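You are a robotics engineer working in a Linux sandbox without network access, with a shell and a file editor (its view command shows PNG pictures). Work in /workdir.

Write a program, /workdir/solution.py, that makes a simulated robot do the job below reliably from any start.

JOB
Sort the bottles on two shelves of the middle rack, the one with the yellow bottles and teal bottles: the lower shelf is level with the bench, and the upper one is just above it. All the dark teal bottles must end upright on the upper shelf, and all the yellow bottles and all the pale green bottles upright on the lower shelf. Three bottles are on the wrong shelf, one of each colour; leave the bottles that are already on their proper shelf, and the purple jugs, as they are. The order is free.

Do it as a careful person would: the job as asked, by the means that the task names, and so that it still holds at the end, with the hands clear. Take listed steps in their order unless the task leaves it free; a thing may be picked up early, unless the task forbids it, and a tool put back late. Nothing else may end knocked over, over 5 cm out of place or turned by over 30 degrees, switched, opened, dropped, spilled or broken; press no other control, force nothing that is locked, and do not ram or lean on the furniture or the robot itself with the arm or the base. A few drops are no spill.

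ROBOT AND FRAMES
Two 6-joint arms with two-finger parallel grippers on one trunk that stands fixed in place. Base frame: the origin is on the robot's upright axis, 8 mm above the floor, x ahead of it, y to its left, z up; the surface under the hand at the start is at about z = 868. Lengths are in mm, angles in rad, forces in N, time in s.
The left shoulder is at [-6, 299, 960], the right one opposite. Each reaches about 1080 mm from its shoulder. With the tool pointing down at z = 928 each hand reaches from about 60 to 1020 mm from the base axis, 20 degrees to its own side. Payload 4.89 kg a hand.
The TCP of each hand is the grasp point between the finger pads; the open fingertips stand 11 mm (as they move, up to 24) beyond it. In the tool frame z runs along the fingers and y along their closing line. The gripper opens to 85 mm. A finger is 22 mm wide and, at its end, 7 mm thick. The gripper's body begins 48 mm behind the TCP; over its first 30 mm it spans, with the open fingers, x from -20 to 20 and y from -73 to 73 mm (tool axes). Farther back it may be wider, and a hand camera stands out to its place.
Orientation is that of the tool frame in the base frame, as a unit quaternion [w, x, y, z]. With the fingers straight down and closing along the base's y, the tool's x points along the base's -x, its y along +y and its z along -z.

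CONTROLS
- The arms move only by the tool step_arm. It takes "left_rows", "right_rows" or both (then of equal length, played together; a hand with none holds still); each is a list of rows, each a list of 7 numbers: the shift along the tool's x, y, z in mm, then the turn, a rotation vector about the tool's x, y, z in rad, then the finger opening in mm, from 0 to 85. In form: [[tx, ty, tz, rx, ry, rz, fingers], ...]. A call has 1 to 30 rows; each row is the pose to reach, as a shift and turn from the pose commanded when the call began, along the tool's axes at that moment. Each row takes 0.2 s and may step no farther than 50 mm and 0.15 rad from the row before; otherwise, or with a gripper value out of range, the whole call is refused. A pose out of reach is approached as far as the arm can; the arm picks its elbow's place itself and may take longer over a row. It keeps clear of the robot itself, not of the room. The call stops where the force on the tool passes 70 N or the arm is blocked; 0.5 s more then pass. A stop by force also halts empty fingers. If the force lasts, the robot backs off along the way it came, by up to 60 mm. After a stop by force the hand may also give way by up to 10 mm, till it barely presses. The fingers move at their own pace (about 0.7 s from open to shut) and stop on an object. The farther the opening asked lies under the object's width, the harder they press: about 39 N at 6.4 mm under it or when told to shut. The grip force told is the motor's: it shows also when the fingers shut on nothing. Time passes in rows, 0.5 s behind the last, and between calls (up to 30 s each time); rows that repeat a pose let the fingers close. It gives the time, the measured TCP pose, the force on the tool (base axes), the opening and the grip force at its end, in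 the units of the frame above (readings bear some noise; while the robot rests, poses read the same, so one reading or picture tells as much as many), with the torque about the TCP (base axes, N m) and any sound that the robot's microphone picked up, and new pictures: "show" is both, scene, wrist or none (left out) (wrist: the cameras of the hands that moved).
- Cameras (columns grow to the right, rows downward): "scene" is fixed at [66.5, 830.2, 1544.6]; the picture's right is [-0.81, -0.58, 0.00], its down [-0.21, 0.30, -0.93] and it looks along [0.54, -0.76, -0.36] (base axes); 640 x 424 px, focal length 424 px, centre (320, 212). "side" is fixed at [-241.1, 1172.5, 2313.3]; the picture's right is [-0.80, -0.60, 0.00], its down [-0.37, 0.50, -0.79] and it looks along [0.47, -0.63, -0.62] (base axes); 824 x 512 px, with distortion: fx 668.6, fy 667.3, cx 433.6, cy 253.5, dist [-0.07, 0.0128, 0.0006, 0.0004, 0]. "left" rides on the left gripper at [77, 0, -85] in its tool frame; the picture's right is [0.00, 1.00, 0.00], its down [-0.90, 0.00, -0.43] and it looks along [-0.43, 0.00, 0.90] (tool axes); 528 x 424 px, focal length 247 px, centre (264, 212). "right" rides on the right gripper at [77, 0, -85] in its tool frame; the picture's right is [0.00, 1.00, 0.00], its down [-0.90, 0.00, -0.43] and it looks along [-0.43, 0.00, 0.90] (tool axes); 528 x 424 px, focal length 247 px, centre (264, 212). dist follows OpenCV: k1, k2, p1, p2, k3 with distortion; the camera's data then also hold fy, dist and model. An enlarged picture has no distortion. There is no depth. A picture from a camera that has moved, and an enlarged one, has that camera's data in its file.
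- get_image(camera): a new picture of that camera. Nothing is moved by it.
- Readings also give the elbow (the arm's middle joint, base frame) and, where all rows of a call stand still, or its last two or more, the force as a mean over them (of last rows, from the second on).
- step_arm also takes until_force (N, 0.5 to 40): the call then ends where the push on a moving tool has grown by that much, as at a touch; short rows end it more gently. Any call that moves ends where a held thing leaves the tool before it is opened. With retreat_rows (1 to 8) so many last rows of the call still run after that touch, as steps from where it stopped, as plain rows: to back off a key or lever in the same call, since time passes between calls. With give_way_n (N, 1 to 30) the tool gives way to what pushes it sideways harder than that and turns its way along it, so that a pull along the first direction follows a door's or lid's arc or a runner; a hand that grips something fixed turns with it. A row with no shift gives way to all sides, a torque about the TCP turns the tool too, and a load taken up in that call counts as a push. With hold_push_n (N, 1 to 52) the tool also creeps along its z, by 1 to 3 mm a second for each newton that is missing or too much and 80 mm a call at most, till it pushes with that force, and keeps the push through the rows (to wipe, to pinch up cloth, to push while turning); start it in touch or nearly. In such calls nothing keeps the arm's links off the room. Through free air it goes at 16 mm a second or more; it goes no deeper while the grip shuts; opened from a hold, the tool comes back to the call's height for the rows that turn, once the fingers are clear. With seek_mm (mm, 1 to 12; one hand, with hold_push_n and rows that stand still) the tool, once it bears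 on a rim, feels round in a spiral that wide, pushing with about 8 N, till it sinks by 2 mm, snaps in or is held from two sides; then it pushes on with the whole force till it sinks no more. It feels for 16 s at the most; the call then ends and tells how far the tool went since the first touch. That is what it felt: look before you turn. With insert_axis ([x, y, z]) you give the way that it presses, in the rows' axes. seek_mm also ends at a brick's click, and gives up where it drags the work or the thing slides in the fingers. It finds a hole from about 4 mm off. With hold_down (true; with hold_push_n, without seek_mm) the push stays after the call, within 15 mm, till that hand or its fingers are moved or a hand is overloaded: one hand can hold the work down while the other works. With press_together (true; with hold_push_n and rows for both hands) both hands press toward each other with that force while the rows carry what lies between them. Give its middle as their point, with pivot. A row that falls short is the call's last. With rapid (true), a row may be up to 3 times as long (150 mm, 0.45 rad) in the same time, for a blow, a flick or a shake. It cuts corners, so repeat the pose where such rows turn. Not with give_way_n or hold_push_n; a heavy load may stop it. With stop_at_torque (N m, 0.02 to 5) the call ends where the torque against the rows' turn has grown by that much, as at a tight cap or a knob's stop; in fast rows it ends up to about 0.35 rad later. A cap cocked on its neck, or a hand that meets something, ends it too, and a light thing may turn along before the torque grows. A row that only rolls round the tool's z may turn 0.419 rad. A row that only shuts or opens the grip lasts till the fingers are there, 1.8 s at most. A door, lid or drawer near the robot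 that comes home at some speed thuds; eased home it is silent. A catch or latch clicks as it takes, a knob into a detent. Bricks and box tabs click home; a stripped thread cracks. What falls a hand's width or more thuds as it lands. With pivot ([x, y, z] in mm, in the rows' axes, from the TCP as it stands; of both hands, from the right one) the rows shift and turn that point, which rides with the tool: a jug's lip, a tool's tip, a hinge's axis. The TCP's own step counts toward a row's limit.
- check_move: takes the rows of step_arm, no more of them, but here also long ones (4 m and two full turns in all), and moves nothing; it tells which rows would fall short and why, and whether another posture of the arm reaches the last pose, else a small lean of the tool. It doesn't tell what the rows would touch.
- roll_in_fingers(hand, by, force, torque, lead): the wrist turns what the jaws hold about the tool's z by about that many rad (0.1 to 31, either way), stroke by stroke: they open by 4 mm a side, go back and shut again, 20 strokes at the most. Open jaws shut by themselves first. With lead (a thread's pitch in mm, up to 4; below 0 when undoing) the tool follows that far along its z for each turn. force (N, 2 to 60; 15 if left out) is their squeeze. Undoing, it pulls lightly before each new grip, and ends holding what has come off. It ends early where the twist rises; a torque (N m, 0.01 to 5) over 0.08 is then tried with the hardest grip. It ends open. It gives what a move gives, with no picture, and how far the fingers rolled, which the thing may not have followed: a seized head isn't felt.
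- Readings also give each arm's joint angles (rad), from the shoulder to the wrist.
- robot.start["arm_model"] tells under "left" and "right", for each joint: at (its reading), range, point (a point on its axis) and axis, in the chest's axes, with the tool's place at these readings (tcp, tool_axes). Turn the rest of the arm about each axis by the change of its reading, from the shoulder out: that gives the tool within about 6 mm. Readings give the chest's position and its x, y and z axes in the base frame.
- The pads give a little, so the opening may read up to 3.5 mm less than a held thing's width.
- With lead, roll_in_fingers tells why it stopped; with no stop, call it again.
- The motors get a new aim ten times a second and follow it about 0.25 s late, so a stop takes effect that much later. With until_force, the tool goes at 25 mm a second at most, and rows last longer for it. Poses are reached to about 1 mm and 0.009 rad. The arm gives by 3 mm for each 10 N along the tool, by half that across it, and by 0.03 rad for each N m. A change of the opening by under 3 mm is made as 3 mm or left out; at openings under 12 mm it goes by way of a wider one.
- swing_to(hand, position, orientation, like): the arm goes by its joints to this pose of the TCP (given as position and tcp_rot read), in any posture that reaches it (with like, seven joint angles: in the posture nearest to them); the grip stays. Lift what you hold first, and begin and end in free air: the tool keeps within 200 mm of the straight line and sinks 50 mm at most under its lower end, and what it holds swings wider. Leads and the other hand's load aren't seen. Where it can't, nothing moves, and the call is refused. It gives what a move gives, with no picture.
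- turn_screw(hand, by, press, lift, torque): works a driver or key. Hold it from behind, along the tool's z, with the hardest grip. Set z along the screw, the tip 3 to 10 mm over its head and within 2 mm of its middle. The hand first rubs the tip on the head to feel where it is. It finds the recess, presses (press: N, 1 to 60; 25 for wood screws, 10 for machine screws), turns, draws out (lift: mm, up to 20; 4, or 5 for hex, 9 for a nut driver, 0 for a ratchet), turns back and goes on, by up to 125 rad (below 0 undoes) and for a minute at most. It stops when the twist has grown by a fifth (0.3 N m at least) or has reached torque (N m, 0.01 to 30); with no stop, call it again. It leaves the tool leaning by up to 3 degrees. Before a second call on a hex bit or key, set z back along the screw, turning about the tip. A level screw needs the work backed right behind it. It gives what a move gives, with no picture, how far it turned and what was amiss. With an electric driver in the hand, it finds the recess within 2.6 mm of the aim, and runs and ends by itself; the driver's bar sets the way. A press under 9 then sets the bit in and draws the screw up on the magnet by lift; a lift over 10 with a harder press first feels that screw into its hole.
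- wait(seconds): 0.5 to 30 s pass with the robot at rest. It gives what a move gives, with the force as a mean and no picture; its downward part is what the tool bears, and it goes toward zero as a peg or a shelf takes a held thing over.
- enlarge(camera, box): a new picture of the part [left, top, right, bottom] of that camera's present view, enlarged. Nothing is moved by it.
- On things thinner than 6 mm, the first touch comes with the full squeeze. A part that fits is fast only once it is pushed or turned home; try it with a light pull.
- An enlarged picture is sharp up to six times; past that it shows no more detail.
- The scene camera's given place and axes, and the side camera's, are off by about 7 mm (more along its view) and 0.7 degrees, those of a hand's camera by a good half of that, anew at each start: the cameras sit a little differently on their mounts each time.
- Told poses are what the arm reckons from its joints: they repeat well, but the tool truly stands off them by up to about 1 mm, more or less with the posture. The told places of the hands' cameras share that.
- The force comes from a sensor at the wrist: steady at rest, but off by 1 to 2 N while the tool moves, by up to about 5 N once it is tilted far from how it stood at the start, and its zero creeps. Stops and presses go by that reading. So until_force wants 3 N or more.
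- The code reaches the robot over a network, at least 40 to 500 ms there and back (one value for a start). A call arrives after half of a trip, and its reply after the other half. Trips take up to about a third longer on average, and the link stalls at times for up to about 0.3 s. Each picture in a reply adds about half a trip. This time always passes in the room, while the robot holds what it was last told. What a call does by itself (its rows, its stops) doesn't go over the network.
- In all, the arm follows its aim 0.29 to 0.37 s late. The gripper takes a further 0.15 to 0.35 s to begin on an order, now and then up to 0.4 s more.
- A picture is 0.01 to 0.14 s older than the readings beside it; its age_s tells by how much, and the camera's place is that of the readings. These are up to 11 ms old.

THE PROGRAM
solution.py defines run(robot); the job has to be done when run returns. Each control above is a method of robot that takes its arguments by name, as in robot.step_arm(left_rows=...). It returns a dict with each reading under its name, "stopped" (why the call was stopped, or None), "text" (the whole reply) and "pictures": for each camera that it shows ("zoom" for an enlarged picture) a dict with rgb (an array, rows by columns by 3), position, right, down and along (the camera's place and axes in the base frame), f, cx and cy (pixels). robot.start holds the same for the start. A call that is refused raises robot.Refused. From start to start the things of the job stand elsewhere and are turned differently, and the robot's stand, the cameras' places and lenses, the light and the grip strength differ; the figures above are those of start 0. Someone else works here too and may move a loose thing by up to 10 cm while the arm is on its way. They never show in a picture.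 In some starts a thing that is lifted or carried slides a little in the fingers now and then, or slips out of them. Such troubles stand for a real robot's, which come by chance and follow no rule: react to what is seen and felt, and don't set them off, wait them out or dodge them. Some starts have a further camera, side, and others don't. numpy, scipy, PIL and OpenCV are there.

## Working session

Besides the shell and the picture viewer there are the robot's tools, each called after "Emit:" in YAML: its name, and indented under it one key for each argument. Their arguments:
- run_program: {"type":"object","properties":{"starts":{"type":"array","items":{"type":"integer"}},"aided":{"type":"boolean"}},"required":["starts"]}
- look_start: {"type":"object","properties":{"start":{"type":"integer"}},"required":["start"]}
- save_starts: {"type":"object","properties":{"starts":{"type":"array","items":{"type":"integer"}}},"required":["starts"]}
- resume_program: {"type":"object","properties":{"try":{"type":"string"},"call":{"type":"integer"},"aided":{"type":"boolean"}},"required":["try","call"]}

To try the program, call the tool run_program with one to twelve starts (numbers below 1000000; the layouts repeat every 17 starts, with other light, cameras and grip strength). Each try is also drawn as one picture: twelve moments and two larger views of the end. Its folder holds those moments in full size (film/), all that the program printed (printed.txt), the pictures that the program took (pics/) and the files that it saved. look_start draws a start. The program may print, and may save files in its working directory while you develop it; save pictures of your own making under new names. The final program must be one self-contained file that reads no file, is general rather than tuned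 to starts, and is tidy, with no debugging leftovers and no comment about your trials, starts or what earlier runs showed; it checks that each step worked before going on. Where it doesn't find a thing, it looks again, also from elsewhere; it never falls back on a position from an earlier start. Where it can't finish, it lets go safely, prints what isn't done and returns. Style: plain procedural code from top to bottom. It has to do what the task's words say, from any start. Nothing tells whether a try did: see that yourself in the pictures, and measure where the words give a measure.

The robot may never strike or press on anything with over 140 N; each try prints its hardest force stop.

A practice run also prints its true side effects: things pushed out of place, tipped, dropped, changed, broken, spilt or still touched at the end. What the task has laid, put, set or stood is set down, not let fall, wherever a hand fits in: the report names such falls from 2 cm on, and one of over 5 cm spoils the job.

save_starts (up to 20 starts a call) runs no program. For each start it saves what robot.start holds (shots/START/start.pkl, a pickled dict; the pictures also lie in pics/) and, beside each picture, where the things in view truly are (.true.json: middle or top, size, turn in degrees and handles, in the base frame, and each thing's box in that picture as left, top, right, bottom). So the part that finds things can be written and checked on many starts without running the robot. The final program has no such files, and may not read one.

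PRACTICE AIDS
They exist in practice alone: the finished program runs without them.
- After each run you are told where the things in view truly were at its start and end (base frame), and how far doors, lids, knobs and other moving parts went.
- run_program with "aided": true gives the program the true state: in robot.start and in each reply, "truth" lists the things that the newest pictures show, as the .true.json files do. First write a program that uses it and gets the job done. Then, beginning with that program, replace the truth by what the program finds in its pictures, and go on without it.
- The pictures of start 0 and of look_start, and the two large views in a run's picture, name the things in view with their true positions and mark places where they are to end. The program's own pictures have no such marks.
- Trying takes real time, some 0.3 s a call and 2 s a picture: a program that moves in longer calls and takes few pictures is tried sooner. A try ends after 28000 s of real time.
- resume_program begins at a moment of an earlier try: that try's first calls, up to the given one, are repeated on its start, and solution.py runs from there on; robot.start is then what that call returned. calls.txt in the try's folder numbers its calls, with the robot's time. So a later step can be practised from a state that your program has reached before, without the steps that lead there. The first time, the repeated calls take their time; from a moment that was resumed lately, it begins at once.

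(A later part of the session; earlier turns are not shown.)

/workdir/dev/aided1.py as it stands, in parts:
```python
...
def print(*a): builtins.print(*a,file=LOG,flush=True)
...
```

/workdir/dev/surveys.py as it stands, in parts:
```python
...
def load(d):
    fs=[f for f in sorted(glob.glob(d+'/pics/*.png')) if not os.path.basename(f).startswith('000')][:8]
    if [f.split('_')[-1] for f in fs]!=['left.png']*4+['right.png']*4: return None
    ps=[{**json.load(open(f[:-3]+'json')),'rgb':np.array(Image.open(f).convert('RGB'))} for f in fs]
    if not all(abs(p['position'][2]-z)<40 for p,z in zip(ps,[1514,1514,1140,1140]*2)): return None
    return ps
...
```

Emit:
run_program:
  starts: [169,170,171,172,173,174,175,176,177,178]
  aided: false

```text
start 169: the program ran to its end; ended at 331 s after 170 calls; force stops 0; side effects: none; picture: runs/027_start169/film.png
truly, at the start (base frame, mm): bathroom cleaner bottle middle [912.0, -56.0, 1360.0], turned -124.0 degrees; centre rack third shelf top [1001.0, -180.0, 873.0], turned -93.0 degrees; toilet cleaner bottle middle [906.0, -14.0, 966.0], turned -92.0 degrees; centre rack fourth shelf top [1001.0, -180.0, 1247.0], turned -93.0 degrees; bleach bottle middle [948.0, -334.0, 1347.0], turned -57.0 degrees; price card middle [830.0, 204.0, 1210.0], turned -93.0 degrees; toilet cleaner bottle middle [894.0, 196.0, 1340.0], turned -97.0 degrees; bathroom cleaner cap middle [889.0, 212.0, 1098.0], turned -89.0 degrees; toilet cleaner bottle middle [877.0, 66.0, 1340.0], turned -96.0 degrees; toilet cleaner cap middle [896.0, 217.0, 1441.0], turned -97.0 degrees
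truly, at the end (base frame, mm): bathroom cleaner bottle middle [918.0, -38.0, 986.0], turned 177.0 degrees; centre rack third shelf top [1001.0, -180.0, 873.0], turned -93.0 degrees; toilet cleaner bottle middle [881.0, -231.0, 1340.0], turned -178.0 degrees; centre rack fourth shelf top [1001.0, -180.0, 1247.0], turned -93.0 degrees; bleach bottle middle [911.0, -189.0, 973.0], turned -68.0 degrees; price card middle [786.0, -588.0, 1212.0], turned -93.0 degrees; price card middle [791.0, -486.0, 1580.0], turned -93.0 degrees; floor cleaner jug middle [850.0, -520.0, 1368.0], turned -101.0 degrees; floor cleaner cap middle [851.0, -515.0, 1486.0], turned -101.0 degrees
Done: the green bottle stands on the lower shelf.
Done: the yellow bottle stands on the lower shelf.
Done: the teal bottle stands on the upper shelf.

start 170: the program ran to its end; ended at 307 s after 142 calls; force stops 0; side effects: none; picture: runs/027_start170/film.png
truly, at the start (base frame, mm): bathroom cleaner bottle middle [769.0, -9.0, 1355.0], turned 180.0 degrees; centre rack third shelf top [894.0, -79.0, 868.0], turned -92.0 degrees; toilet cleaner bottle middle [793.0, 108.0, 962.0], turned -98.0 degrees; centre rack fourth shelf top [894.0, -79.0, 1242.0], turned -92.0 degrees; bleach bottle middle [772.0, -234.0, 1343.0], turned -144.0 degrees; price card middle [709.0, 143.0, 1575.0], turned -92.0 degrees; toilet cleaner cap middle [766.0, 185.0, 1436.0], turned -95.0 degrees; bathroom cleaner cap middle [769.0, -9.0, 1468.0], turned 180.0 degrees; toilet cleaner bottle middle [764.0, 165.0, 1336.0], turned -95.0 degrees; price card middle [693.0, -389.0, 1576.0], turned -92.0 degrees; bleach cap middle [772.0, -234.0, 1438.0], turned -144.0 degrees; lemon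 washing powder box middle [740.0, 29.0, 1706.0], turned -92.0 degrees; lavender washing powder box middle [746.0, 182.0, 1706.0], turned -91.0 degrees
truly, at the end (base frame, mm): bathroom cleaner bottle middle [814.0, 144.0, 981.0], turned -179.0 degrees; centre rack third shelf top [894.0, -79.0, 868.0], turned -92.0 degrees; toilet cleaner bottle middle [809.0, -139.0, 1336.0], turned 179.0 degrees; centre rack fourth shelf top [894.0, -79.0, 1242.0], turned -92.0 degrees; bleach bottle middle [783.0, -80.0, 969.0], turned -138.0 degrees; price card middle [690.0, -492.0, 1207.0], turned -92.0 degrees; floor cleaner jug middle [752.0, -423.0, 1364.0], turned -100.0 degrees; price card middle [693.0, -389.0, 1576.0], turned -92.0 degrees; floor cleaner cap middle [753.0, -417.0, 1481.0], turned -100.0 degrees; spray bottle trigger middle [601.0, -718.0, 1094.0], turned to -0.0 degrees (shut 0.0, open 20.0); toilet cleaner cap middle [779.0, 315.0, 1436.0], turned -96.0 degrees; price card middle [713.0, 301.0, 1206.0], turned -92.0 degrees; toilet cleaner bottle middle [777.0, 295.0, 1336.0], turned -96.0 degrees; lavender washing powder box middle [728.0, -439.0, 1706.0], turned -92.0 degrees
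truly, parts that move: spray bottle trigger turns from 0 (shut) to 20 (open) degrees: -0 at the start, -0 to -0 on the way, -0 at the end
Done: the green bottle stands on the lower shelf.
Done: the yellow bottle stands on the lower shelf.
Done: the teal bottle stands on the upper shelf.

start 171: the program ran to its end; ended at 271 s after 137 calls; force stops 0; side effects: none; picture: runs/027_start171/film.png
truly, at the start (base frame, mm): bathroom cleaner bottle middle [740.0, -161.0, 1355.0], turned 76.0 degrees; centre rack third shelf top [897.0, -226.0, 868.0], turned -91.0 degrees; toilet cleaner bottle middle [802.0, -61.0, 961.0], turned 126.0 degrees; centre rack fourth shelf top [897.0, -226.0, 1242.0], turned -91.0 degrees; bleach bottle middle [851.0, -380.0, 1342.0], turned -82.0 degrees; price card middle [711.0, 152.0, 1205.0], turned -91.0 degrees; toilet cleaner bottle middle [774.0, 146.0, 1335.0], turned -95.0 degrees; bathroom cleaner cap middle [770.0, 162.0, 1093.0], turned -87.0 degrees; toilet cleaner cap middle [776.0, 167.0, 1436.0], turned -95.0 degrees; measuring jug middle [637.0, 454.0, 940.0], turned -91.0 degrees; toilet cleaner bottle middle [763.0, 16.0, 1335.0], turned -94.0 degrees; bathroom cleaner bottle middle [770.0, 162.0, 981.0], turned -87.0 degrees; toilet cleaner cap middle [765.0, 37.0, 1436.0], turned -94.0 degrees
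truly, at the end (base frame, mm): bathroom cleaner bottle middle [781.0, -3.0, 981.0], turned 96.0 degrees; centre rack third shelf top [897.0, -226.0, 868.0], turned -91.0 degrees; toilet cleaner bottle middle [803.0, -303.0, 1335.0], turned -175.0 degrees; centre rack fourth shelf top [897.0, -226.0, 1242.0], turned -91.0 degrees; bleach bottle middle [802.0, -214.0, 968.0], turned -82.0 degrees; price card middle [700.0, -539.0, 1575.0], turned -91.0 degrees; floor cleaner jug middle [760.0, -571.0, 1363.0], turned -99.0 degrees; floor cleaner cap middle [761.0, -566.0, 1481.0], turned -99.0 degrees; price card middle [698.0, -642.0, 1207.0], turned -91.0 degrees; lavender washing powder box middle [736.0, -588.0, 1705.0], turned -91.0 degrees; lemon washing powder box middle [736.0, -428.0, 1705.0], turned -90.0 degrees
Done: the green bottle stands on the lower shelf.
Done: the yellow bottle stands on the lower shelf.
Done: the teal bottle stands on the upper shelf.

start 172: the program ran to its end; ended at 237 s after 126 calls; force stops 0; side effects: none; picture: runs/027_start172/film.png
truly, at the start (base frame, mm): bathroom cleaner bottle middle [737.0, 157.0, 1370.0], turned 107.0 degrees; centre rack third shelf top [879.0, 106.0, 883.0], turned -83.0 degrees; toilet cleaner bottle middle [740.0, 257.0, 976.0], turned -121.0 degrees; bleach bottle middle [800.0, -69.0, 1357.0], turned -13.0 degrees; price card middle [739.0, -334.0, 1222.0], turned -83.0 degrees; floor cleaner jug middle [791.0, -256.0, 1378.0], turned -91.0 degrees; spray bottle trigger middle [686.0, -571.0, 1108.0], turned to -0.0 degrees (shut 0.0, open 20.0); price card middle [662.0, 297.0, 1589.0], turned -83.0 degrees; bleach cap middle [843.0, -278.0, 1078.0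], turned -43.0 degrees; floor cleaner cap middle [788.0, -68.0, 1122.0], turned -91.0 degrees; sponge middle [635.0, -151.0, 899.0]; floor cleaner cap middle [791.0, -250.0, 1496.0], turned -91.0 degrees; bathroom cleaner cap middle [737.0, 157.0, 1482.0], turned 107.0 degrees; toilet cleaner cap middle [712.0, 347.0, 1451.0], turned -86.0 degrees; bleach bottle middle [843.0, -278.0, 983.0], turned -43.0 degrees; floor cleaner jug middle [788.0, -74.0, 1004.0], turned -91.0 degrees
truly, at the end (base frame, mm): bathroom cleaner bottle middle [764.0, 275.0, 996.0], turned 96.0 degrees; toilet cleaner bottle middle [778.0, -26.0, 1350.0], turned -167.0 degrees; bleach bottle middle [763.0, 92.0, 983.0], turned -16.0 degrees; toilet cleaner cap middle [706.0, 478.0, 1451.0], turned -87.0 degrees; price card middle [643.0, 454.0, 1220.0], turned -83.0 degrees; toilet cleaner bottle middle [707.0, 457.0, 1350.0], turned -87.0 degrees; toilet cleaner cap middle [712.0, 347.0, 1451.0], turned -86.0 degrees; toilet cleaner bottle middle [714.0, 327.0, 1350.0], turned -86.0 degrees; price card middle [662.0, 297.0, 1589.0], turned -83.0 degrees; spray bottle trigger middle [686.0, -571.0, 1108.0], turned to -0.0 degrees (shut 0.0, open 20.0); bathroom cleaner cap middle [700.0, 472.0, 1108.0], turned -79.0 degrees; lavender washing powder box middle [673.0, 494.0, 1720.0], turned -83.0 degrees; price card middle [739.0, -334.0, 1222.0], turned -83.0 degrees
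truly, parts that move: spray bottle trigger turns from 0 (shut) to 20 (open) degrees: -0 at the start, -0 to -0 on the way, -0 at the end
Done: the green bottle stands on the lower shelf.
Done: the yellow bottle stands on the lower shelf.
Done: the teal bottle stands on the upper shelf.

start 173: the program ran to its end; ended at 301 s after 143 calls; force stops 0; side effects: none; picture: runs/027_start173/film.png
truly, at the start (base frame, mm): bathroom cleaner bottle middle [799.0, -16.0, 1355.0], turned 37.0 degrees; centre rack third shelf top [904.0, -88.0, 868.0], turned -95.0 degrees; toilet cleaner bottle middle [816.0, 105.0, 961.0], turned -101.0 degrees; bleach bottle middle [806.0, -243.0, 1342.0], turned -138.0 degrees; price card middle [734.0, 146.0, 1574.0], turned -95.0 degrees; price card middle [683.0, -385.0, 1575.0], turned -95.0 degrees; toilet cleaner cap middle [793.0, 184.0, 1435.0], turned -98.0 degrees
truly, at the end (base frame, mm): bathroom cleaner bottle middle [818.0, -41.0, 981.0], turned -5.0 degrees; centre rack third shelf top [904.0, -88.0, 868.0], turned -95.0 degrees; toilet cleaner bottle middle [799.0, 3.0, 1335.0], turned 163.0 degrees; centre rack fourth shelf top [904.0, -88.0, 1242.0], turned -95.0 degrees; bleach bottle middle [802.0, 78.0, 968.0], turned -144.0 degrees; price card middle [674.0, -487.0, 1207.0], turned -95.0 degrees; floor cleaner jug middle [741.0, -422.0, 1363.0], turned -103.0 degrees; floor cleaner cap middle [742.0, -417.0, 1481.0], turned -103.0 degrees; price card middle [683.0, -385.0, 1575.0], turned -95.0 degrees; spray bottle trigger middle [571.0, -707.0, 1093.0], turned to -0.0 degrees (shut 0.0, open 20.0); lavender washing powder box middle [715.0, -436.0, 1705.0], turned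 -96.0 degrees; price card middle [749.0, 303.0, 1205.0], turned -95.0 degrees; toilet cleaner cap middle [815.0, 313.0, 1435.0], turned -99.0 degrees
truly, parts that move: spray bottle trigger turns from 0 (shut) to 20 (open) degrees: -0 at the start, -0 to -0 on the way, -0 at the end
Done: the green bottle stands on the lower shelf.
Done: the yellow bottle stands on the lower shelf.
Done: the teal bottle stands on the upper shelf.

start 174: the program ran to its end; ended at 277 s after 140 calls; force stops 0; side effects: none; picture: runs/027_start174/film.png
truly, at the start (base frame, mm): bathroom cleaner bottle middle [755.0, 82.0, 1369.0], turned -51.0 degrees; centre rack third shelf top [882.0, -52.0, 882.0], turned -92.0 degrees; toilet cleaner bottle middle [781.0, 135.0, 976.0], turned -98.0 degrees; centre rack fourth shelf top [882.0, -52.0, 1256.0], turned -92.0 degrees; bleach bottle middle [800.0, -212.0, 1357.0], turned 125.0 degrees; price card middle [701.0, 328.0, 1220.0], turned -92.0 degrees; toilet cleaner bottle middle [752.0, 192.0, 1350.0], turned -95.0 degrees; toilet cleaner bottle middle [765.0, 322.0, 1350.0], turned -96.0 degrees; bathroom cleaner cap middle [760.0, 337.0, 1108.0], turned -88.0 degrees; toilet cleaner cap middle [753.0, 212.0, 1450.0], turned -95.0 degrees; toilet cleaner cap middle [784.0, 156.0, 1076.0], turned -98.0 degrees; toilet cleaner cap middle [767.0, 342.0, 1450.0], turned -96.0 degrees; bathroom cleaner bottle middle [760.0, 337.0, 995.0], turned -88.0 degrees; price card middle [681.0, -363.0, 1590.0], turned -92.0 degrees; bathroom cleaner cap middle [755.0, 82.0, 1482.0], turned -51.0 degrees; price card middle [696.0, 170.0, 1589.0], turned -92.0 degrees
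truly, at the end (base frame, mm): bathroom cleaner bottle middle [801.0, 111.0, 995.0], turned -88.0 degrees; toilet cleaner bottle middle [796.0, -98.0, 1350.0], turned -175.0 degrees; centre rack fourth shelf top [882.0, -52.0, 1256.0], turned -92.0 degrees; bleach bottle middle [770.0, -54.0, 983.0], turned 118.0 degrees; price card middle [678.0, -465.0, 1221.0], turned -92.0 degrees; floor cleaner jug middle [741.0, -396.0, 1378.0], turned -100.0 degrees; floor cleaner cap middle [742.0, -390.0, 1495.0], turned -100.0 degrees; price card middle [681.0, -363.0, 1590.0], turned -92.0 degrees; spray bottle trigger middle [590.0, -691.0, 1108.0], turned to -0.0 degrees (shut 0.0, open 20.0); price card middle [701.0, 328.0, 1220.0], turned -92.0 degrees; toilet cleaner cap middle [767.0, 342.0, 1450.0], turned -96.0 degrees; toilet cleaner bottle middle [765.0, 322.0, 1350.0], turned -96.0 degrees; lavender washing powder box middle [716.0, -412.0, 1720.0], turned -92.0 degrees
truly, parts that move: spray bottle trigger turns from 0 (shut) to 20 (open) degrees: -0 at the start, -0 to -0 on the way, -0 at the end
Done: the green bottle stands on the lower shelf.
Done: the yellow bottle stands on the lower shelf.
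Done: the teal bottle stands on the upper shelf.

start 175: the program ran to its end; ended at 282 s after 123 calls; force stops 0; side effects: none; picture: runs/027_start175/film.png
truly, at the start (base frame, mm): bathroom cleaner bottle middle [788.0, 78.0, 1357.0], turned -48.0 degrees; centre rack third shelf top [881.0, -14.0, 870.0], turned -88.0 degrees; toilet cleaner bottle middle [752.0, 159.0, 964.0], turned -155.0 degrees; centre rack fourth shelf top [881.0, -14.0, 1244.0], turned -88.0 degrees; bleach bottle middle [787.0, -181.0, 1345.0], turned -18.0 degrees; price card middle [681.0, 196.0, 1577.0], turned -88.0 degrees; toilet cleaner cap middle [735.0, 242.0, 1438.0], turned -91.0 degrees; price card middle [700.0, -337.0, 1578.0], turned -88.0 degrees; toilet cleaner bottle middle [735.0, 221.0, 1338.0], turned -91.0 degrees; bleach cap middle [787.0, -181.0, 1440.0], turned -18.0 degrees; bathroom cleaner cap middle [788.0, 78.0, 1470.0], turned -48.0 degrees; lavender washing powder box middle [716.0, 237.0, 1707.0], turned -87.0 degrees; toilet cleaner cap middle [740.0, 372.0, 1438.0], turned -92.0 degrees; lemon washing powder box middle [720.0, 84.0, 1707.0], turned -89.0 degrees; lemon washing powder box middle [727.0, -70.0, 1707.0], turned -88.0 degrees; lemon washing powder box middle [730.0, -224.0, 1707.0], turned -87.0 degrees
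truly, at the end (base frame, mm): bathroom cleaner bottle middle [788.0, 8.0, 983.0], turned -88.0 degrees; toilet cleaner bottle middle [762.0, 66.0, 1338.0], turned 179.0 degrees; centre rack fourth shelf top [881.0, -14.0, 1244.0], turned -88.0 degrees; bleach bottle middle [756.0, 142.0, 971.0], turned -4.0 degrees; price card middle [703.0, -439.0, 1209.0], turned -88.0 degrees; toilet cleaner cap middle [740.0, 372.0, 1438.0], turned -92.0 degrees; price card middle [676.0, 354.0, 1208.0], turned -88.0 degrees; toilet cleaner bottle middle [740.0, 352.0, 1338.0], turned -92.0 degrees; floor cleaner jug middle [762.0, -366.0, 1366.0], turned -96.0 degrees; price card middle [700.0, -337.0, 1578.0], turned -88.0 degrees; floor cleaner cap middle [762.0, -361.0, 1483.0], turned -96.0 degrees; spray bottle trigger middle [630.0, -671.0, 1095.0], turned to -0.0 degrees (shut 0.0, open 20.0); toilet cleaner cap middle [735.0, 242.0, 1438.0], turned -91.0 degrees; lavender washing powder box middle [709.0, 391.0, 1707.0], turned -88.0 degrees; toilet cleaner bottle middle [735.0, 221.0, 1338.0], turned -91.0 degrees
truly, parts that move: spray bottle trigger turns from 0 (shut) to 20 (open) degrees: -0 at the start, -0 to -0 on the way, -0 at the end
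Done: the green bottle stands on the lower shelf.
Done: the yellow bottle stands on the lower shelf.
Done: the teal bottle stands on the upper shelf.

start 176: the program ran to its end; ended at 251 s after 138 calls; force stops 0; side effects: none; picture: runs/027_start176/film.png
truly, at the start (base frame, mm): bathroom cleaner bottle middle [725.0, 133.0, 1358.0], turned 146.0 degrees; centre rack third shelf top [888.0, 78.0, 871.0], turned -86.0 degrees; toilet cleaner bottle middle [757.0, 285.0, 964.0], turned 105.0 degrees; centre rack fourth shelf top [888.0, 78.0, 1245.0], turned -86.0 degrees; bleach bottle middle [746.0, -92.0, 1345.0], turned -164.0 degrees; price card middle [727.0, -354.0, 1210.0], turned -86.0 degrees; floor cleaner jug middle [783.0, -278.0, 1366.0], turned -94.0 degrees; floor cleaner cap middle [788.0, -91.0, 1110.0], turned -94.0 degrees; bleach cap middle [833.0, -303.0, 1066.0], turned -46.0 degrees; spray bottle trigger middle [663.0, -588.0, 1096.0], turned to -0.0 degrees (shut 0.0, open 20.0); bleach cap middle [746.0, -92.0, 1440.0], turned -164.0 degrees; floor cleaner cap middle [783.0, -273.0, 1484.0], turned -94.0 degrees; price card middle [680.0, 280.0, 1577.0], turned -86.0 degrees; sponge middle [632.0, -166.0, 887.0]; price card middle [720.0, -252.0, 1578.0], turned -86.0 degrees; bathroom cleaner cap middle [725.0, 133.0, 1470.0], turned 146.0 degrees
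truly, at the end (base frame, mm): bathroom cleaner bottle middle [776.0, 294.0, 984.0], turned -179.0 degrees; centre rack third shelf top [888.0, 78.0, 871.0], turned -86.0 degrees; toilet cleaner bottle middle [777.0, -22.0, 1338.0], turned 165.0 degrees; centre rack fourth shelf top [888.0, 78.0, 1245.0], turned -86.0 degrees; bleach bottle middle [767.0, 67.0, 971.0], turned -165.0 degrees; toilet cleaner cap middle [732.0, 458.0, 1438.0], turned -90.0 degrees; price card middle [668.0, 437.0, 1208.0], turned -86.0 degrees; toilet cleaner bottle middle [732.0, 438.0, 1338.0], turned -90.0 degrees; toilet cleaner cap middle [732.0, 328.0, 1438.0], turned -89.0 degrees; toilet cleaner bottle middle [733.0, 307.0, 1338.0], turned -89.0 degrees; spray bottle trigger middle [663.0, -588.0, 1096.0], turned to -0.0 degrees (shut 0.0, open 20.0); price card middle [727.0, -354.0, 1210.0], turned -86.0 degrees; price card middle [680.0, 280.0, 1577.0], turned -86.0 degrees; lavender washing powder box middle [700.0, 476.0, 1708.0], turned -86.0 degrees; bathroom cleaner cap middle [726.0, 453.0, 1096.0], turned -82.0 degrees; floor cleaner jug middle [783.0, -278.0, 1366.0], turned -94.0 degrees
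truly, parts that move: spray bottle trigger turns from 0 (shut) to 20 (open) degrees: -0 at the start, -0 to -0 on the way, -0 at the end
Done: the green bottle stands on the lower shelf.
Done: the yellow bottle stands on the lower shelf.
Done: the teal bottle stands on the upper shelf.

start 177: the program ran to its end; ended at 263 s after 143 calls; force stops 0; side effects: none; picture: runs/027_start177/film.png
truly, at the start (base frame, mm): bathroom cleaner bottle middle [753.0, 89.0, 1355.0], turned -148.0 degrees; centre rack third shelf top [884.0, -26.0, 868.0], turned -89.0 degrees; toilet cleaner bottle middle [770.0, 140.0, 961.0], turned -82.0 degrees; centre rack fourth shelf top [884.0, -26.0, 1242.0], turned -89.0 degrees; bleach bottle middle [822.0, -183.0, 1342.0], turned 105.0 degrees; price card middle [688.0, 187.0, 1575.0], turned -89.0 degrees; toilet cleaner cap middle [743.0, 232.0, 1436.0], turned -92.0 degrees; bathroom cleaner cap middle [753.0, 89.0, 1467.0], turned -148.0 degrees; price card middle [697.0, -346.0, 1575.0], turned -89.0 degrees; toilet cleaner bottle middle [742.0, 211.0, 1335.0], turned -92.0 degrees; lemon washing powder box middle [729.0, -79.0, 1705.0], turned -89.0 degrees; lemon washing powder box middle [725.0, 75.0, 1705.0], turned -90.0 degrees; lavender washing powder box middle [724.0, 228.0, 1705.0], turned -88.0 degrees; lemon washing powder box middle [730.0, -233.0, 1705.0], turned -88.0 degrees; toilet cleaner cap middle [750.0, 362.0, 1436.0], turned -93.0 degrees
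truly, at the end (base frame, mm): bathroom cleaner bottle middle [767.0, -19.0, 981.0], turned -174.0 degrees; toilet cleaner bottle middle [767.0, 61.0, 1335.0], turned 2.0 degrees; centre rack fourth shelf top [884.0, -26.0, 1242.0], turned -89.0 degrees; bleach bottle middle [764.0, 117.0, 968.0], turned 102.0 degrees; price card middle [699.0, -448.0, 1207.0], turned -89.0 degrees; floor cleaner jug middle [758.0, -376.0, 1363.0], turned -97.0 degrees; toilet cleaner cap middle [750.0, 362.0, 1436.0], turned -93.0 degrees; price card middle [697.0, -346.0, 1575.0], turned -89.0 degrees; floor cleaner cap middle [759.0, -371.0, 1481.0], turned -97.0 degrees; price card middle [686.0, 345.0, 1206.0], turned -89.0 degrees; toilet cleaner bottle middle [749.0, 342.0, 1335.0], turned -93.0 degrees; spray bottle trigger middle [621.0, -678.0, 1093.0], turned to -0.0 degrees (shut 0.0, open 20.0); toilet cleaner cap middle [743.0, 232.0, 1436.0], turned -92.0 degrees; lavender washing powder box middle [735.0, -393.0, 1705.0], turned -90.0 degrees; lavender washing powder box middle [720.0, 382.0, 1705.0], turned -89.0 degrees
truly, parts that move: spray bottle trigger turns from 0 (shut) to 20 (open) degrees: -0 at the start, -0 to -0 on the way, -0 at the end
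Done: the green bottle stands on the lower shelf.
Done: the yellow bottle stands on the lower shelf.
Done: the teal bottle stands on the upper shelf.

start 178: the program ran to its end; ended at 317 s after 172 calls; force stops 0; side effects: none; picture: runs/027_start178/film.png
truly, at the start (base frame, mm): bathroom cleaner bottle middle [830.0, 163.0, 1364.0], turned -57.0 degrees; centre rack third shelf top [936.0, 62.0, 877.0], turned -85.0 degrees; toilet cleaner bottle middle [811.0, 220.0, 970.0], turned -171.0 degrees; centre rack fourth shelf top [936.0, 62.0, 1251.0], turned -85.0 degrees; bleach bottle middle [843.0, -103.0, 1351.0], turned 33.0 degrees; price card middle [783.0, -373.0, 1216.0], turned -85.0 degrees; floor cleaner jug middle [837.0, -297.0, 1372.0], turned -93.0 degrees; floor cleaner cap middle [839.0, -109.0, 1116.0], turned -93.0 degrees; sponge middle [684.0, -187.0, 893.0]; bleach cap middle [888.0, -321.0, 1073.0], turned -45.0 degrees; spray bottle trigger middle [722.0, -609.0, 1102.0], turned to -0.0 degrees (shut 0.0, open 20.0); price card middle [724.0, 260.0, 1583.0], turned -85.0 degrees; floor cleaner cap middle [837.0, -291.0, 1490.0], turned -93.0 degrees; bleach cap middle [843.0, -103.0, 1447.0], turned 33.0 degrees; price card middle [773.0, -271.0, 1584.0], turned -85.0 degrees; floor cleaner jug middle [839.0, -115.0, 998.0], turned -93.0 degrees
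truly, at the end (base frame, mm): bathroom cleaner bottle middle [825.0, 276.0, 990.0], turned 3.0 degrees; toilet cleaner bottle middle [822.0, 33.0, 1344.0], turned 174.0 degrees; bleach bottle middle [819.0, 50.0, 977.0], turned 27.0 degrees; toilet cleaner cap middle [773.0, 439.0, 1445.0], turned -89.0 degrees; price card middle [710.0, 417.0, 1214.0], turned -85.0 degrees; toilet cleaner bottle middle [774.0, 418.0, 1344.0], turned -89.0 degrees; toilet cleaner cap middle [776.0, 308.0, 1445.0], turned -88.0 degrees; spray bottle trigger middle [722.0, -609.0, 1102.0], turned to -0.0 degrees (shut 0.0, open 20.0); price card middle [783.0, -373.0, 1216.0], turned -85.0 degrees; toilet cleaner bottle middle [777.0, 287.0, 1344.0], turned -88.0 degrees; price card middle [724.0, 260.0, 1583.0], turned -85.0 degrees; lavender washing powder box middle [741.0, 456.0, 1714.0], turned -85.0 degrees
truly, parts that move: spray bottle trigger turns from 0 (shut) to 20 (open) degrees: -0 at the start, -0 to -0 on the way, -0 at the end
Done: the green bottle stands on the lower shelf.
Done: the yellow bottle stands on the lower shelf.
Done: the teal bottle stands on the upper shelf.
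```

```bash
cd /workdir && python3 - <<'EOF'
import pickle,numpy as np,glob
from PIL import Image
for nm,i in (('old',0),('new',1)):
    R=pickle.load(open(f'/tmp/R{i}.pkl','rb')); bad=[]
    for n,rows in R.items():
        st=max([t for t in rows[0] if t['kind']=='teal'],key=lambda t:t['area'])['foot']
        for sh,allw in ((0,{'yellow':3,'teal':1,'jug':1,'green':3}),(1,{'teal':5,'yellow':1,'green':1,'jug':3})):
            for k in allw:
                T=[t for t in rows[sh] if t['kind']==k and -680<t['foot'][1]-st[1]<330]
                if len(T)>allw[k]: bad.append((n,sh,k,[(np.round(t['foot'][:2]-st[:2]).tolist(),round(float(t['match']),2)) for t in T]))
    print(nm,len(bad)); [print(' ',b) for b in bad[:5]]
fs=[f for f in sorted(glob.glob('runs/027_start174/pics/*.png')) if '/000' not in f]
Image.fromarray(np.hstack([np.array(Image.open(fs[i]).convert('RGB'))[:260] for i in (0,1)])).save('/tmp/up.png')
EOF
```

```text
old 0
new 0
```

View /tmp/up.png

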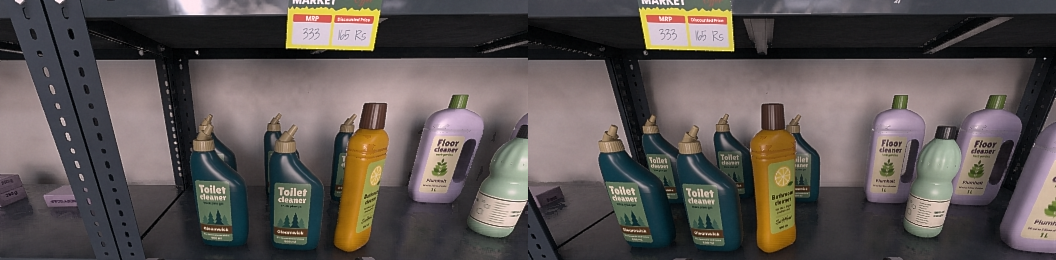

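Emit:
run_program:
  starts: [179,180,181,182,183,184,185]
  aided: false

```text
start 179: the program ran to its end; ended at 260 s after 121 calls; force stops 0; side effects: none; picture: runs/028_start179/film.png
truly, at the start (base frame, mm): bathroom cleaner bottle middle [779.0, -42.0, 1360.0], turned -59.0 degrees; centre rack third shelf top [909.0, -93.0, 873.0], turned -92.0 degrees; toilet cleaner bottle middle [801.0, 118.0, 966.0], turned -168.0 degrees; centre rack fourth shelf top [909.0, -93.0, 1247.0], turned -92.0 degrees; bleach bottle middle [803.0, -252.0, 1347.0], turned -22.0 degrees; price card middle [725.0, 131.0, 1579.0], turned -92.0 degrees; toilet cleaner cap middle [783.0, 173.0, 1441.0], turned -95.0 degrees; bathroom cleaner cap middle [779.0, -42.0, 1472.0], turned -59.0 degrees; toilet cleaner bottle middle [781.0, 152.0, 1340.0], turned -95.0 degrees; price card middle [704.0, -401.0, 1580.0], turned -92.0 degrees
truly, at the end (base frame, mm): bathroom cleaner bottle middle [801.0, 56.0, 986.0], turned -89.0 degrees; centre rack third shelf top [909.0, -93.0, 873.0], turned -92.0 degrees; toilet cleaner bottle middle [815.0, -184.0, 1340.0], turned -177.0 degrees; centre rack fourth shelf top [909.0, -93.0, 1247.0], turned -92.0 degrees; bleach bottle middle [794.0, -93.0, 973.0], turned -17.0 degrees; price card middle [700.0, -504.0, 1212.0], turned -92.0 degrees; floor cleaner jug middle [764.0, -435.0, 1368.0], turned -100.0 degrees; price card middle [704.0, -401.0, 1580.0], turned -92.0 degrees; floor cleaner cap middle [765.0, -430.0, 1486.0], turned -100.0 degrees; spray bottle trigger middle [609.0, -729.0, 1098.0], turned to -0.0 degrees (shut 0.0, open 20.0); price card middle [732.0, 289.0, 1210.0], turned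 -92.0 degrees; toilet cleaner cap middle [797.0, 303.0, 1441.0], turned -96.0 degrees; lavender washing powder box middle [739.0, -451.0, 1710.0], turned -93.0 degrees; toilet cleaner bottle middle [795.0, 282.0, 1340.0], turned -96.0 degrees
truly, parts that move: spray bottle trigger turns from 0 (shut) to 20 (open) degrees: -0 at the start, -0 to -0 on the way, -0 at the end
Done: the green bottle stands on the lower shelf.
Done: the yellow bottle stands on the lower shelf.
Done: the teal bottle stands on the upper shelf.

start 180: the program ran to its end; ended at 212 s after 124 calls; force stops 0; side effects: none; picture: runs/028_start180/film.png
truly, at the start (base frame, mm): bathroom cleaner bottle middle [744.0, 157.0, 1369.0], turned -167.0 degrees; centre rack third shelf top [875.0, 29.0, 882.0], turned -87.0 degrees; toilet cleaner bottle middle [754.0, 229.0, 976.0], turned 159.0 degrees; centre rack fourth shelf top [875.0, 29.0, 1256.0], turned -87.0 degrees; bleach bottle middle [753.0, -137.0, 1357.0], turned 70.0 degrees; price card middle [672.0, 235.0, 1589.0], turned -87.0 degrees; price card middle [701.0, -297.0, 1590.0], turned -87.0 degrees; bleach cap middle [753.0, -137.0, 1452.0], turned 70.0 degrees; toilet cleaner cap middle [725.0, 282.0, 1450.0], turned -90.0 degrees; bathroom cleaner cap middle [744.0, 157.0, 1482.0], turned -167.0 degrees; toilet cleaner bottle middle [725.0, 261.0, 1350.0], turned -90.0 degrees; floor cleaner cap middle [763.0, -320.0, 1495.0], turned -95.0 degrees; lemon washing powder box middle [729.0, -183.0, 1719.0], turned -86.0 degrees; lemon washing powder box middle [712.0, 124.0, 1719.0], turned -87.0 degrees; lavender washing powder box middle [706.0, 277.0, 1719.0], turned -86.0 degrees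; lemon washing powder box middle [723.0, -29.0, 1719.0], turned -87.0 degrees
truly, at the end (base frame, mm): bathroom cleaner bottle middle [772.0, 222.0, 995.0], turned 178.0 degrees; centre rack third shelf top [875.0, 29.0, 882.0], turned -87.0 degrees; toilet cleaner bottle middle [756.0, 10.0, 1350.0], turned 171.0 degrees; centre rack fourth shelf top [875.0, 29.0, 1256.0], turned -87.0 degrees; bleach bottle middle [757.0, 26.0, 983.0], turned 73.0 degrees; toilet cleaner cap middle [727.0, 413.0, 1450.0], turned -91.0 degrees; price card middle [663.0, 393.0, 1220.0], turned -87.0 degrees; toilet cleaner bottle middle [727.0, 392.0, 1350.0], turned -91.0 degrees; price card middle [706.0, -400.0, 1221.0], turned -87.0 degrees; spray bottle trigger middle [637.0, -632.0, 1107.0], turned to -0.0 degrees (shut 0.0, open 20.0); toilet cleaner cap middle [725.0, 282.0, 1450.0], turned -90.0 degrees; floor cleaner jug middle [763.0, -325.0, 1378.0], turned -95.0 degrees; toilet cleaner bottle middle [725.0, 261.0, 1350.0], turned -90.0 degrees; price card middle [701.0, -297.0, 1590.0], turned -87.0 degrees; floor cleaner cap middle [763.0, -320.0, 1495.0], turned -95.0 degrees; lavender washing powder box middle [696.0, 431.0, 1719.0], turned -87.0 degrees
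truly, parts that move: spray bottle trigger turns from 0 (shut) to 20 (open) degrees: -0 at the start, -0 to -0 on the way, -0 at the end
Done: the green bottle stands on the lower shelf.
Done: the yellow bottle stands on the lower shelf.
Done: the teal bottle stands on the upper shelf.

start 181: the program ran to its end; ended at 257 s after 142 calls; force stops 0; side effects: none; picture: runs/028_start181/film.png
truly, at the start (base frame, mm): bathroom cleaner bottle middle [771.0, 118.0, 1370.0], turned 50.0 degrees; centre rack third shelf top [893.0, -6.0, 883.0], turned -88.0 degrees; toilet cleaner bottle middle [779.0, 174.0, 976.0], turned -94.0 degrees; bleach bottle middle [800.0, -173.0, 1357.0], turned -18.0 degrees; price card middle [692.0, 203.0, 1589.0], turned -88.0 degrees; toilet cleaner cap middle [746.0, 249.0, 1451.0], turned -91.0 degrees; price card middle [714.0, -330.0, 1590.0], turned -88.0 degrees; bathroom cleaner cap middle [771.0, 118.0, 1482.0], turned 50.0 degrees; toilet cleaner bottle middle [746.0, 228.0, 1350.0], turned -91.0 degrees; bleach cap middle [800.0, -173.0, 1452.0], turned -18.0 degrees
truly, at the end (base frame, mm): bathroom cleaner bottle middle [788.0, 138.0, 996.0], turned 10.0 degrees; centre rack third shelf top [893.0, -6.0, 883.0], turned -88.0 degrees; toilet cleaner bottle middle [799.0, -86.0, 1350.0], turned -171.0 degrees; centre rack fourth shelf top [893.0, -6.0, 1257.0], turned -88.0 degrees; bleach bottle middle [770.0, -14.0, 983.0], turned -12.0 degrees; price card middle [718.0, -432.0, 1222.0], turned -88.0 degrees; toilet cleaner cap middle [750.0, 379.0, 1451.0], turned -92.0 degrees; price card middle [686.0, 361.0, 1220.0], turned -88.0 degrees; toilet cleaner bottle middle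 [750.0, 359.0, 1350.0], turned -92.0 degrees; spray bottle trigger middle [646.0, -664.0, 1108.0], turned to -0.0 degrees (shut 0.0, open 20.0); floor cleaner jug middle [776.0, -359.0, 1378.0], turned -96.0 degrees; price card middle [714.0, -330.0, 1590.0], turned -88.0 degrees; floor cleaner cap middle [777.0, -353.0, 1496.0], turned -96.0 degrees; toilet cleaner cap middle [746.0, 249.0, 1451.0], turned -91.0 degrees; toilet cleaner bottle middle [746.0, 228.0, 1350.0], turned -91.0 degrees; lavender washing powder box middle [719.0, 398.0, 1720.0], turned -88.0 degrees
truly, parts that move: spray bottle trigger turns from 0 (shut) to 20 (open) degrees: -0 at the start, -0 to -0 on the way, -0 at the end
Done: the green bottle stands on the lower shelf.
Done: the yellow bottle stands on the lower shelf.
Done: the teal bottle stands on the upper shelf.

start 182: the program ran to its end; ended at 284 s after 138 calls; force stops 0; side effects: none; picture: runs/028_start182/film.png
truly, at the start (base frame, mm): bathroom cleaner bottle middle [737.0, -25.0, 1369.0], turned -82.0 degrees; centre rack third shelf top [900.0, -98.0, 882.0], turned -96.0 degrees; toilet cleaner bottle middle [817.0, 77.0, 975.0], turned -95.0 degrees; centre rack fourth shelf top [900.0, -98.0, 1256.0], turned -96.0 degrees; bleach bottle middle [785.0, -251.0, 1356.0], turned -26.0 degrees; price card middle [745.0, 293.0, 1219.0], turned -96.0 degrees; toilet cleaner bottle middle [808.0, 283.0, 1349.0], turned -100.0 degrees; bathroom cleaner cap middle [805.0, 299.0, 1107.0], turned -92.0 degrees; toilet cleaner bottle middle [787.0, 154.0, 1349.0], turned -99.0 degrees; toilet cleaner cap middle [790.0, 174.0, 1450.0], turned -99.0 degrees; toilet cleaner cap middle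 [812.0, 303.0, 1450.0], turned -100.0 degrees; bathroom cleaner bottle middle [805.0, 299.0, 995.0], turned -92.0 degrees; toilet cleaner cap middle [819.0, 97.0, 1076.0], turned -95.0 degrees; price card middle [678.0, -394.0, 1589.0], turned -96.0 degrees; bathroom cleaner cap middle [737.0, -25.0, 1481.0], turned -82.0 degrees; price card middle [730.0, 136.0, 1588.0], turned -96.0 degrees
truly, at the end (base frame, mm): bathroom cleaner bottle middle [825.0, 61.0, 995.0], turned -97.0 degrees; centre rack third shelf top [900.0, -98.0, 882.0], turned -96.0 degrees; toilet cleaner bottle middle [798.0, -178.0, 1349.0], turned 179.0 degrees; centre rack fourth shelf top [900.0, -98.0, 1256.0], turned -96.0 degrees; bleach bottle middle [782.0, -85.0, 982.0], turned -23.0 degrees; price card middle [668.0, -496.0, 1221.0], turned -96.0 degrees; floor cleaner jug middle [736.0, -432.0, 1377.0], turned -104.0 degrees; floor cleaner cap middle [737.0, -426.0, 1495.0], turned -104.0 degrees; price card middle [678.0, -394.0, 1589.0], turned -96.0 degrees; spray bottle trigger middle [565.0, -716.0, 1107.0], turned to -0.0 degrees (shut 0.0, open 20.0); lavender washing powder box middle [710.0, -446.0, 1719.0], turned -96.0 degrees; price card middle [745.0, 293.0, 1219.0], turned -96.0 degrees; toilet cleaner cap middle [812.0, 303.0, 1450.0], turned -100.0 degrees
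truly, parts that move: spray bottle trigger turns from 0 (shut) to 20 (open) degrees: -0 at the start, -0 to -0 on the way, -0 at the end
Done: the green bottle stands on the lower shelf.
Done: the yellow bottle stands on the lower shelf.
Done: the teal bottle stands on the upper shelf.

start 183: the program ran to its end; ended at 280 s after 159 calls; force stops 0; side effects: none; picture: runs/028_start183/film.png
truly, at the start (base frame, mm): bathroom cleaner bottle middle [791.0, 103.0, 1360.0], turned 141.0 degrees; centre rack third shelf top [879.0, 11.0, 873.0], turned -87.0 degrees; toilet cleaner bottle middle [764.0, 190.0, 966.0], turned -93.0 degrees; centre rack fourth shelf top [879.0, 11.0, 1247.0], turned -87.0 degrees; bleach bottle middle [788.0, -157.0, 1347.0], turned -17.0 degrees; price card middle [677.0, 219.0, 1580.0], turned -87.0 degrees; toilet cleaner cap middle [731.0, 265.0, 1441.0], turned -90.0 degrees; price card middle [702.0, -314.0, 1580.0], turned -87.0 degrees; toilet cleaner bottle middle [731.0, 244.0, 1340.0], turned -90.0 degrees; bleach cap middle [788.0, -157.0, 1443.0], turned -17.0 degrees; lemon washing powder box middle [717.0, 107.0, 1710.0], turned -88.0 degrees; bathroom cleaner cap middle [791.0, 103.0, 1472.0], turned 141.0 degrees; lemon washing powder box middle [726.0, -46.0, 1710.0], turned -87.0 degrees; lavender washing powder box middle [712.0, 260.0, 1710.0], turned -87.0 degrees; lemon washing powder box middle [732.0, -200.0, 1710.0], turned -87.0 degrees
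truly, at the end (base frame, mm): bathroom cleaner bottle middle [785.0, 33.0, 986.0], turned -178.0 degrees; centre rack third shelf top [879.0, 11.0, 873.0], turned -87.0 degrees; toilet cleaner bottle middle [760.0, 92.0, 1340.0], turned -177.0 degrees; centre rack fourth shelf top [879.0, 11.0, 1247.0], turned -87.0 degrees; bleach bottle middle [755.0, 150.0, 973.0], turned -4.0 degrees; toilet cleaner cap middle [734.0, 395.0, 1441.0], turned -91.0 degrees; price card middle [670.0, 376.0, 1211.0], turned -87.0 degrees; toilet cleaner bottle middle [734.0, 375.0, 1340.0], turned -91.0 degrees; price card middle [707.0, -416.0, 1212.0], turned -87.0 degrees; spray bottle trigger middle [636.0, -649.0, 1098.0], turned to -0.0 degrees (shut 0.0, open 20.0); floor cleaner jug middle [765.0, -342.0, 1368.0], turned -95.0 degrees; price card middle [702.0, -314.0, 1580.0], turned -87.0 degrees; floor cleaner cap middle [765.0, -337.0, 1486.0], turned -95.0 degrees; toilet cleaner cap middle [731.0, 265.0, 1441.0], turned -90.0 degrees; toilet cleaner bottle middle [731.0, 244.0, 1340.0], turned -90.0 degrees; lavender washing powder box middle [703.0, 414.0, 1710.0], turned -87.0 degrees
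truly, parts that move: spray bottle trigger turns from 0 (shut) to 20 (open) degrees: -0 at the start, -0 to -0 on the way, -0 at the end
Done: the green bottle stands on the lower shelf.
Done: the yellow bottle stands on the lower shelf.
Done: the teal bottle stands on the upper shelf.

start 184: the program ran to its end; ended at 236 s after 124 calls; force stops 0; side effects: none; picture: runs/028_start184/film.png
truly, at the start (base frame, mm): bathroom cleaner bottle middle [832.0, 179.0, 1362.0], turned -168.0 degrees; centre rack third shelf top [945.0, 96.0, 875.0], turned -84.0 degrees; toilet cleaner bottle middle [822.0, 249.0, 968.0], turned -178.0 degrees; bleach bottle middle [862.0, -77.0, 1349.0], turned -14.0 degrees; price card middle [795.0, -340.0, 1214.0], turned -84.0 degrees; floor cleaner jug middle [849.0, -263.0, 1370.0], turned -92.0 degrees; spray bottle trigger middle [737.0, -576.0, 1100.0], turned to -0.0 degrees (shut 0.0, open 20.0); sponge middle [695.0, -154.0, 891.0]; floor cleaner cap middle [850.0, -76.0, 1114.0], turned -92.0 degrees; bleach cap middle [900.0, -287.0, 1071.0], turned -44.0 degrees; floor cleaner cap middle [849.0, -258.0, 1488.0], turned -92.0 degrees; price card middle [733.0, 292.0, 1582.0], turned -84.0 degrees; price card middle [785.0, -238.0, 1582.0], turned -84.0 degrees
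truly, at the end (base frame, mm): bathroom cleaner bottle middle [834.0, 308.0, 988.0], turned -174.0 degrees; toilet cleaner bottle middle [838.0, 37.0, 1342.0], turned 168.0 degrees; bleach bottle middle [831.0, 81.0, 975.0], turned -23.0 degrees; price card middle [717.0, 450.0, 1213.0], turned -84.0 degrees; toilet cleaner cap middle [780.0, 472.0, 1443.0], turned -88.0 degrees; toilet cleaner bottle middle [781.0, 451.0, 1342.0], turned -88.0 degrees; toilet cleaner cap middle [784.0, 341.0, 1443.0], turned -87.0 degrees; toilet cleaner bottle middle [785.0, 321.0, 1342.0], turned -87.0 degrees; spray bottle trigger middle [737.0, -576.0, 1100.0], turned to -0.0 degrees (shut 0.0, open 20.0); price card middle [733.0, 292.0, 1582.0], turned -84.0 degrees; lavender washing powder box middle [748.0, 489.0, 1712.0], turned -84.0 degrees; price card middle [795.0, -340.0, 1214.0], turned -84.0 degrees; bathroom cleaner cap middle [774.0, 466.0, 1100.0], turned -80.0 degrees
truly, parts that move: spray bottle trigger turns from 0 (shut) to 20 (open) degrees: -0 at the start, -0 to -0 on the way, -0 at the end
Done: the green bottle stands on the lower shelf.
Done: the yellow bottle stands on the lower shelf.
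Done: the teal bottle stands on the upper shelf.

start 185: the program ran to its end; ended at 270 s after 144 calls; force stops 0; side effects: none; picture: runs/028_start185/film.png
truly, at the start (base frame, mm): bathroom cleaner bottle middle [753.0, 95.0, 1369.0], turned 11.0 degrees; centre rack third shelf top [890.0, 24.0, 882.0], turned -85.0 degrees; toilet cleaner bottle middle [757.0, 188.0, 975.0], turned -120.0 degrees; centre rack fourth shelf top [890.0, 24.0, 1256.0], turned -85.0 degrees; bleach bottle middle [805.0, -147.0, 1356.0], turned -15.0 degrees; price card middle [680.0, 224.0, 1589.0], turned -85.0 degrees; toilet cleaner cap middle [732.0, 272.0, 1450.0], turned -88.0 degrees; bathroom cleaner cap middle [753.0, 95.0, 1481.0], turned 11.0 degrees; toilet cleaner bottle middle [732.0, 251.0, 1349.0], turned -88.0 degrees; price card middle [725.0, -307.0, 1589.0], turned -85.0 degrees; lemon washing powder box middle [724.0, 114.0, 1719.0], turned -86.0 degrees; lavender washing powder box middle [713.0, 267.0, 1719.0], turned -84.0 degrees
truly, at the end (base frame, mm): bathroom cleaner bottle middle [776.0, 252.0, 995.0], turned 11.0 degrees; centre rack third shelf top [890.0, 24.0, 882.0], turned -85.0 degrees; toilet cleaner bottle middle [820.0, -74.0, 1349.0], turned -169.0 degrees; centre rack fourth shelf top [890.0, 24.0, 1256.0], turned -85.0 degrees; bleach bottle middle [770.0, 11.0, 982.0], turned -12.0 degrees; toilet cleaner cap middle [730.0, 403.0, 1450.0], turned -89.0 degrees; price card middle [666.0, 381.0, 1220.0], turned -85.0 degrees; toilet cleaner bottle middle [730.0, 382.0, 1349.0], turned -89.0 degrees; price card middle [734.0, -410.0, 1221.0], turned -85.0 degrees; spray bottle trigger middle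 [673.0, -645.0, 1107.0], turned to -0.0 degrees (shut 0.0, open 20.0); toilet cleaner cap middle [732.0, 272.0, 1450.0], turned -88.0 degrees; floor cleaner jug middle [789.0, -334.0, 1377.0], turned -93.0 degrees; toilet cleaner bottle middle [732.0, 251.0, 1349.0], turned -88.0 degrees; price card middle [725.0, -307.0, 1589.0], turned -85.0 degrees; floor cleaner cap middle [789.0, -328.0, 1495.0], turned -93.0 degrees; bathroom cleaner cap middle [724.0, 397.0, 1107.0], turned -81.0 degrees
truly, parts that move: spray bottle trigger turns from 0 (shut) to 20 (open) degrees: -0 at the start, -0 to -0 on the way, -0 at the end
Done: the green bottle stands on the lower shelf.
Done: the yellow bottle stands on the lower shelf.
Done: the teal bottle stands on the upper shelf.
```

```bash
cd /workdir && for d in runs/027_start* runs/028_start*; do cmp -s solution.py $d/solution.py || echo "differs: $d"; done; cat runs/027_start*/printed.txt runs/028_start*/printed.txt | sort | uniq -c; grep -n -E "^import|^from" solution.py; grep -c -E "open\(|pickle|truth|_log|_MODEL|imwrite" solution.py
```

```text
     17 Done: the green bottle stands on the lower shelf.
     17 Done: the teal bottle stands on the upper shelf.
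     17 Done: the yellow bottle stands on the lower shelf.
6:import cv2
7:import numpy as np
8:from scipy.spatial.transform import Rotation
0
```

View /workdir/runs/028_start182/film.png

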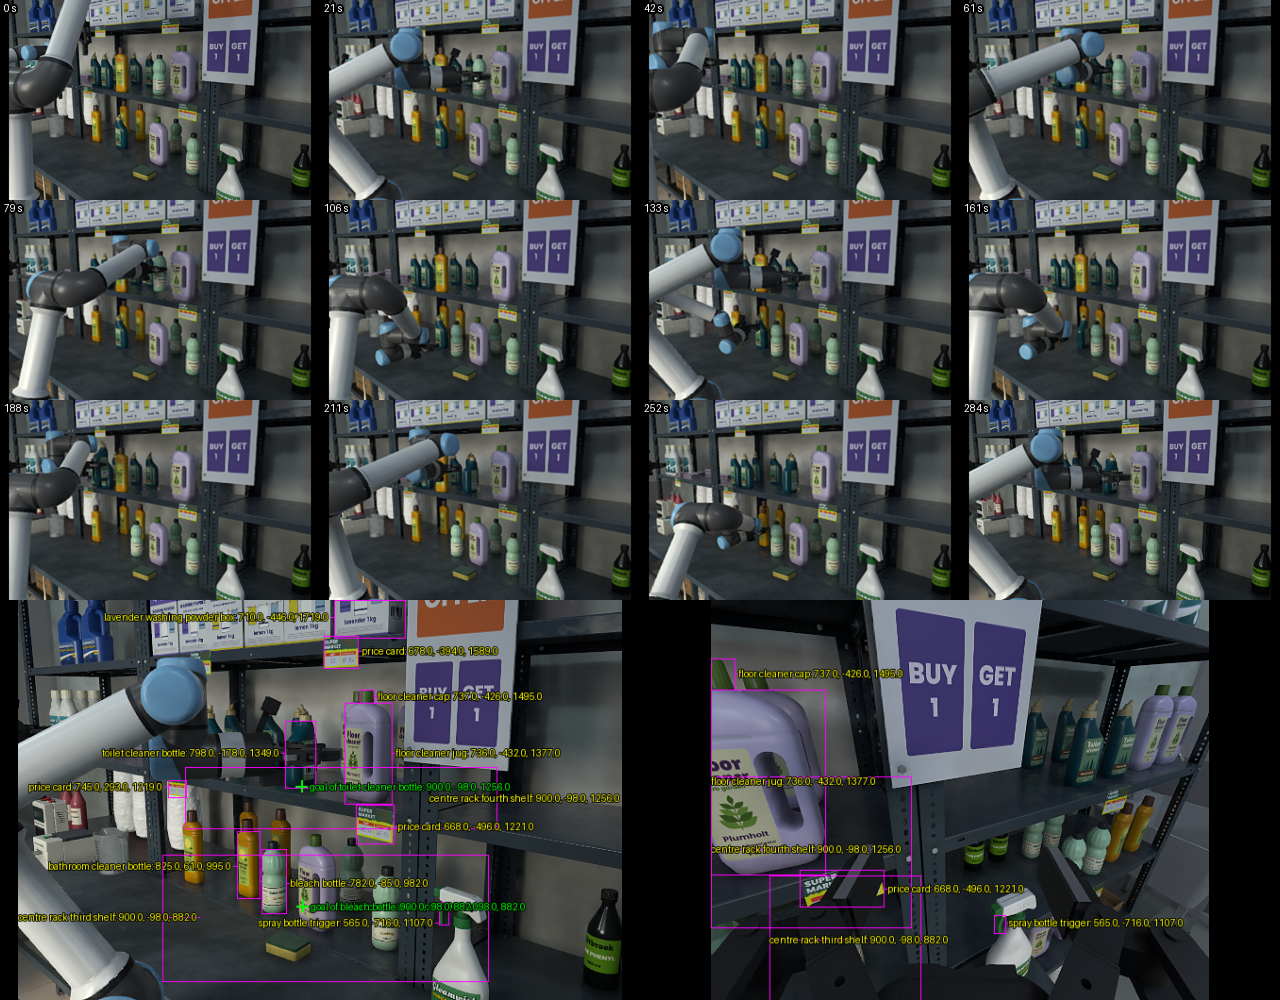

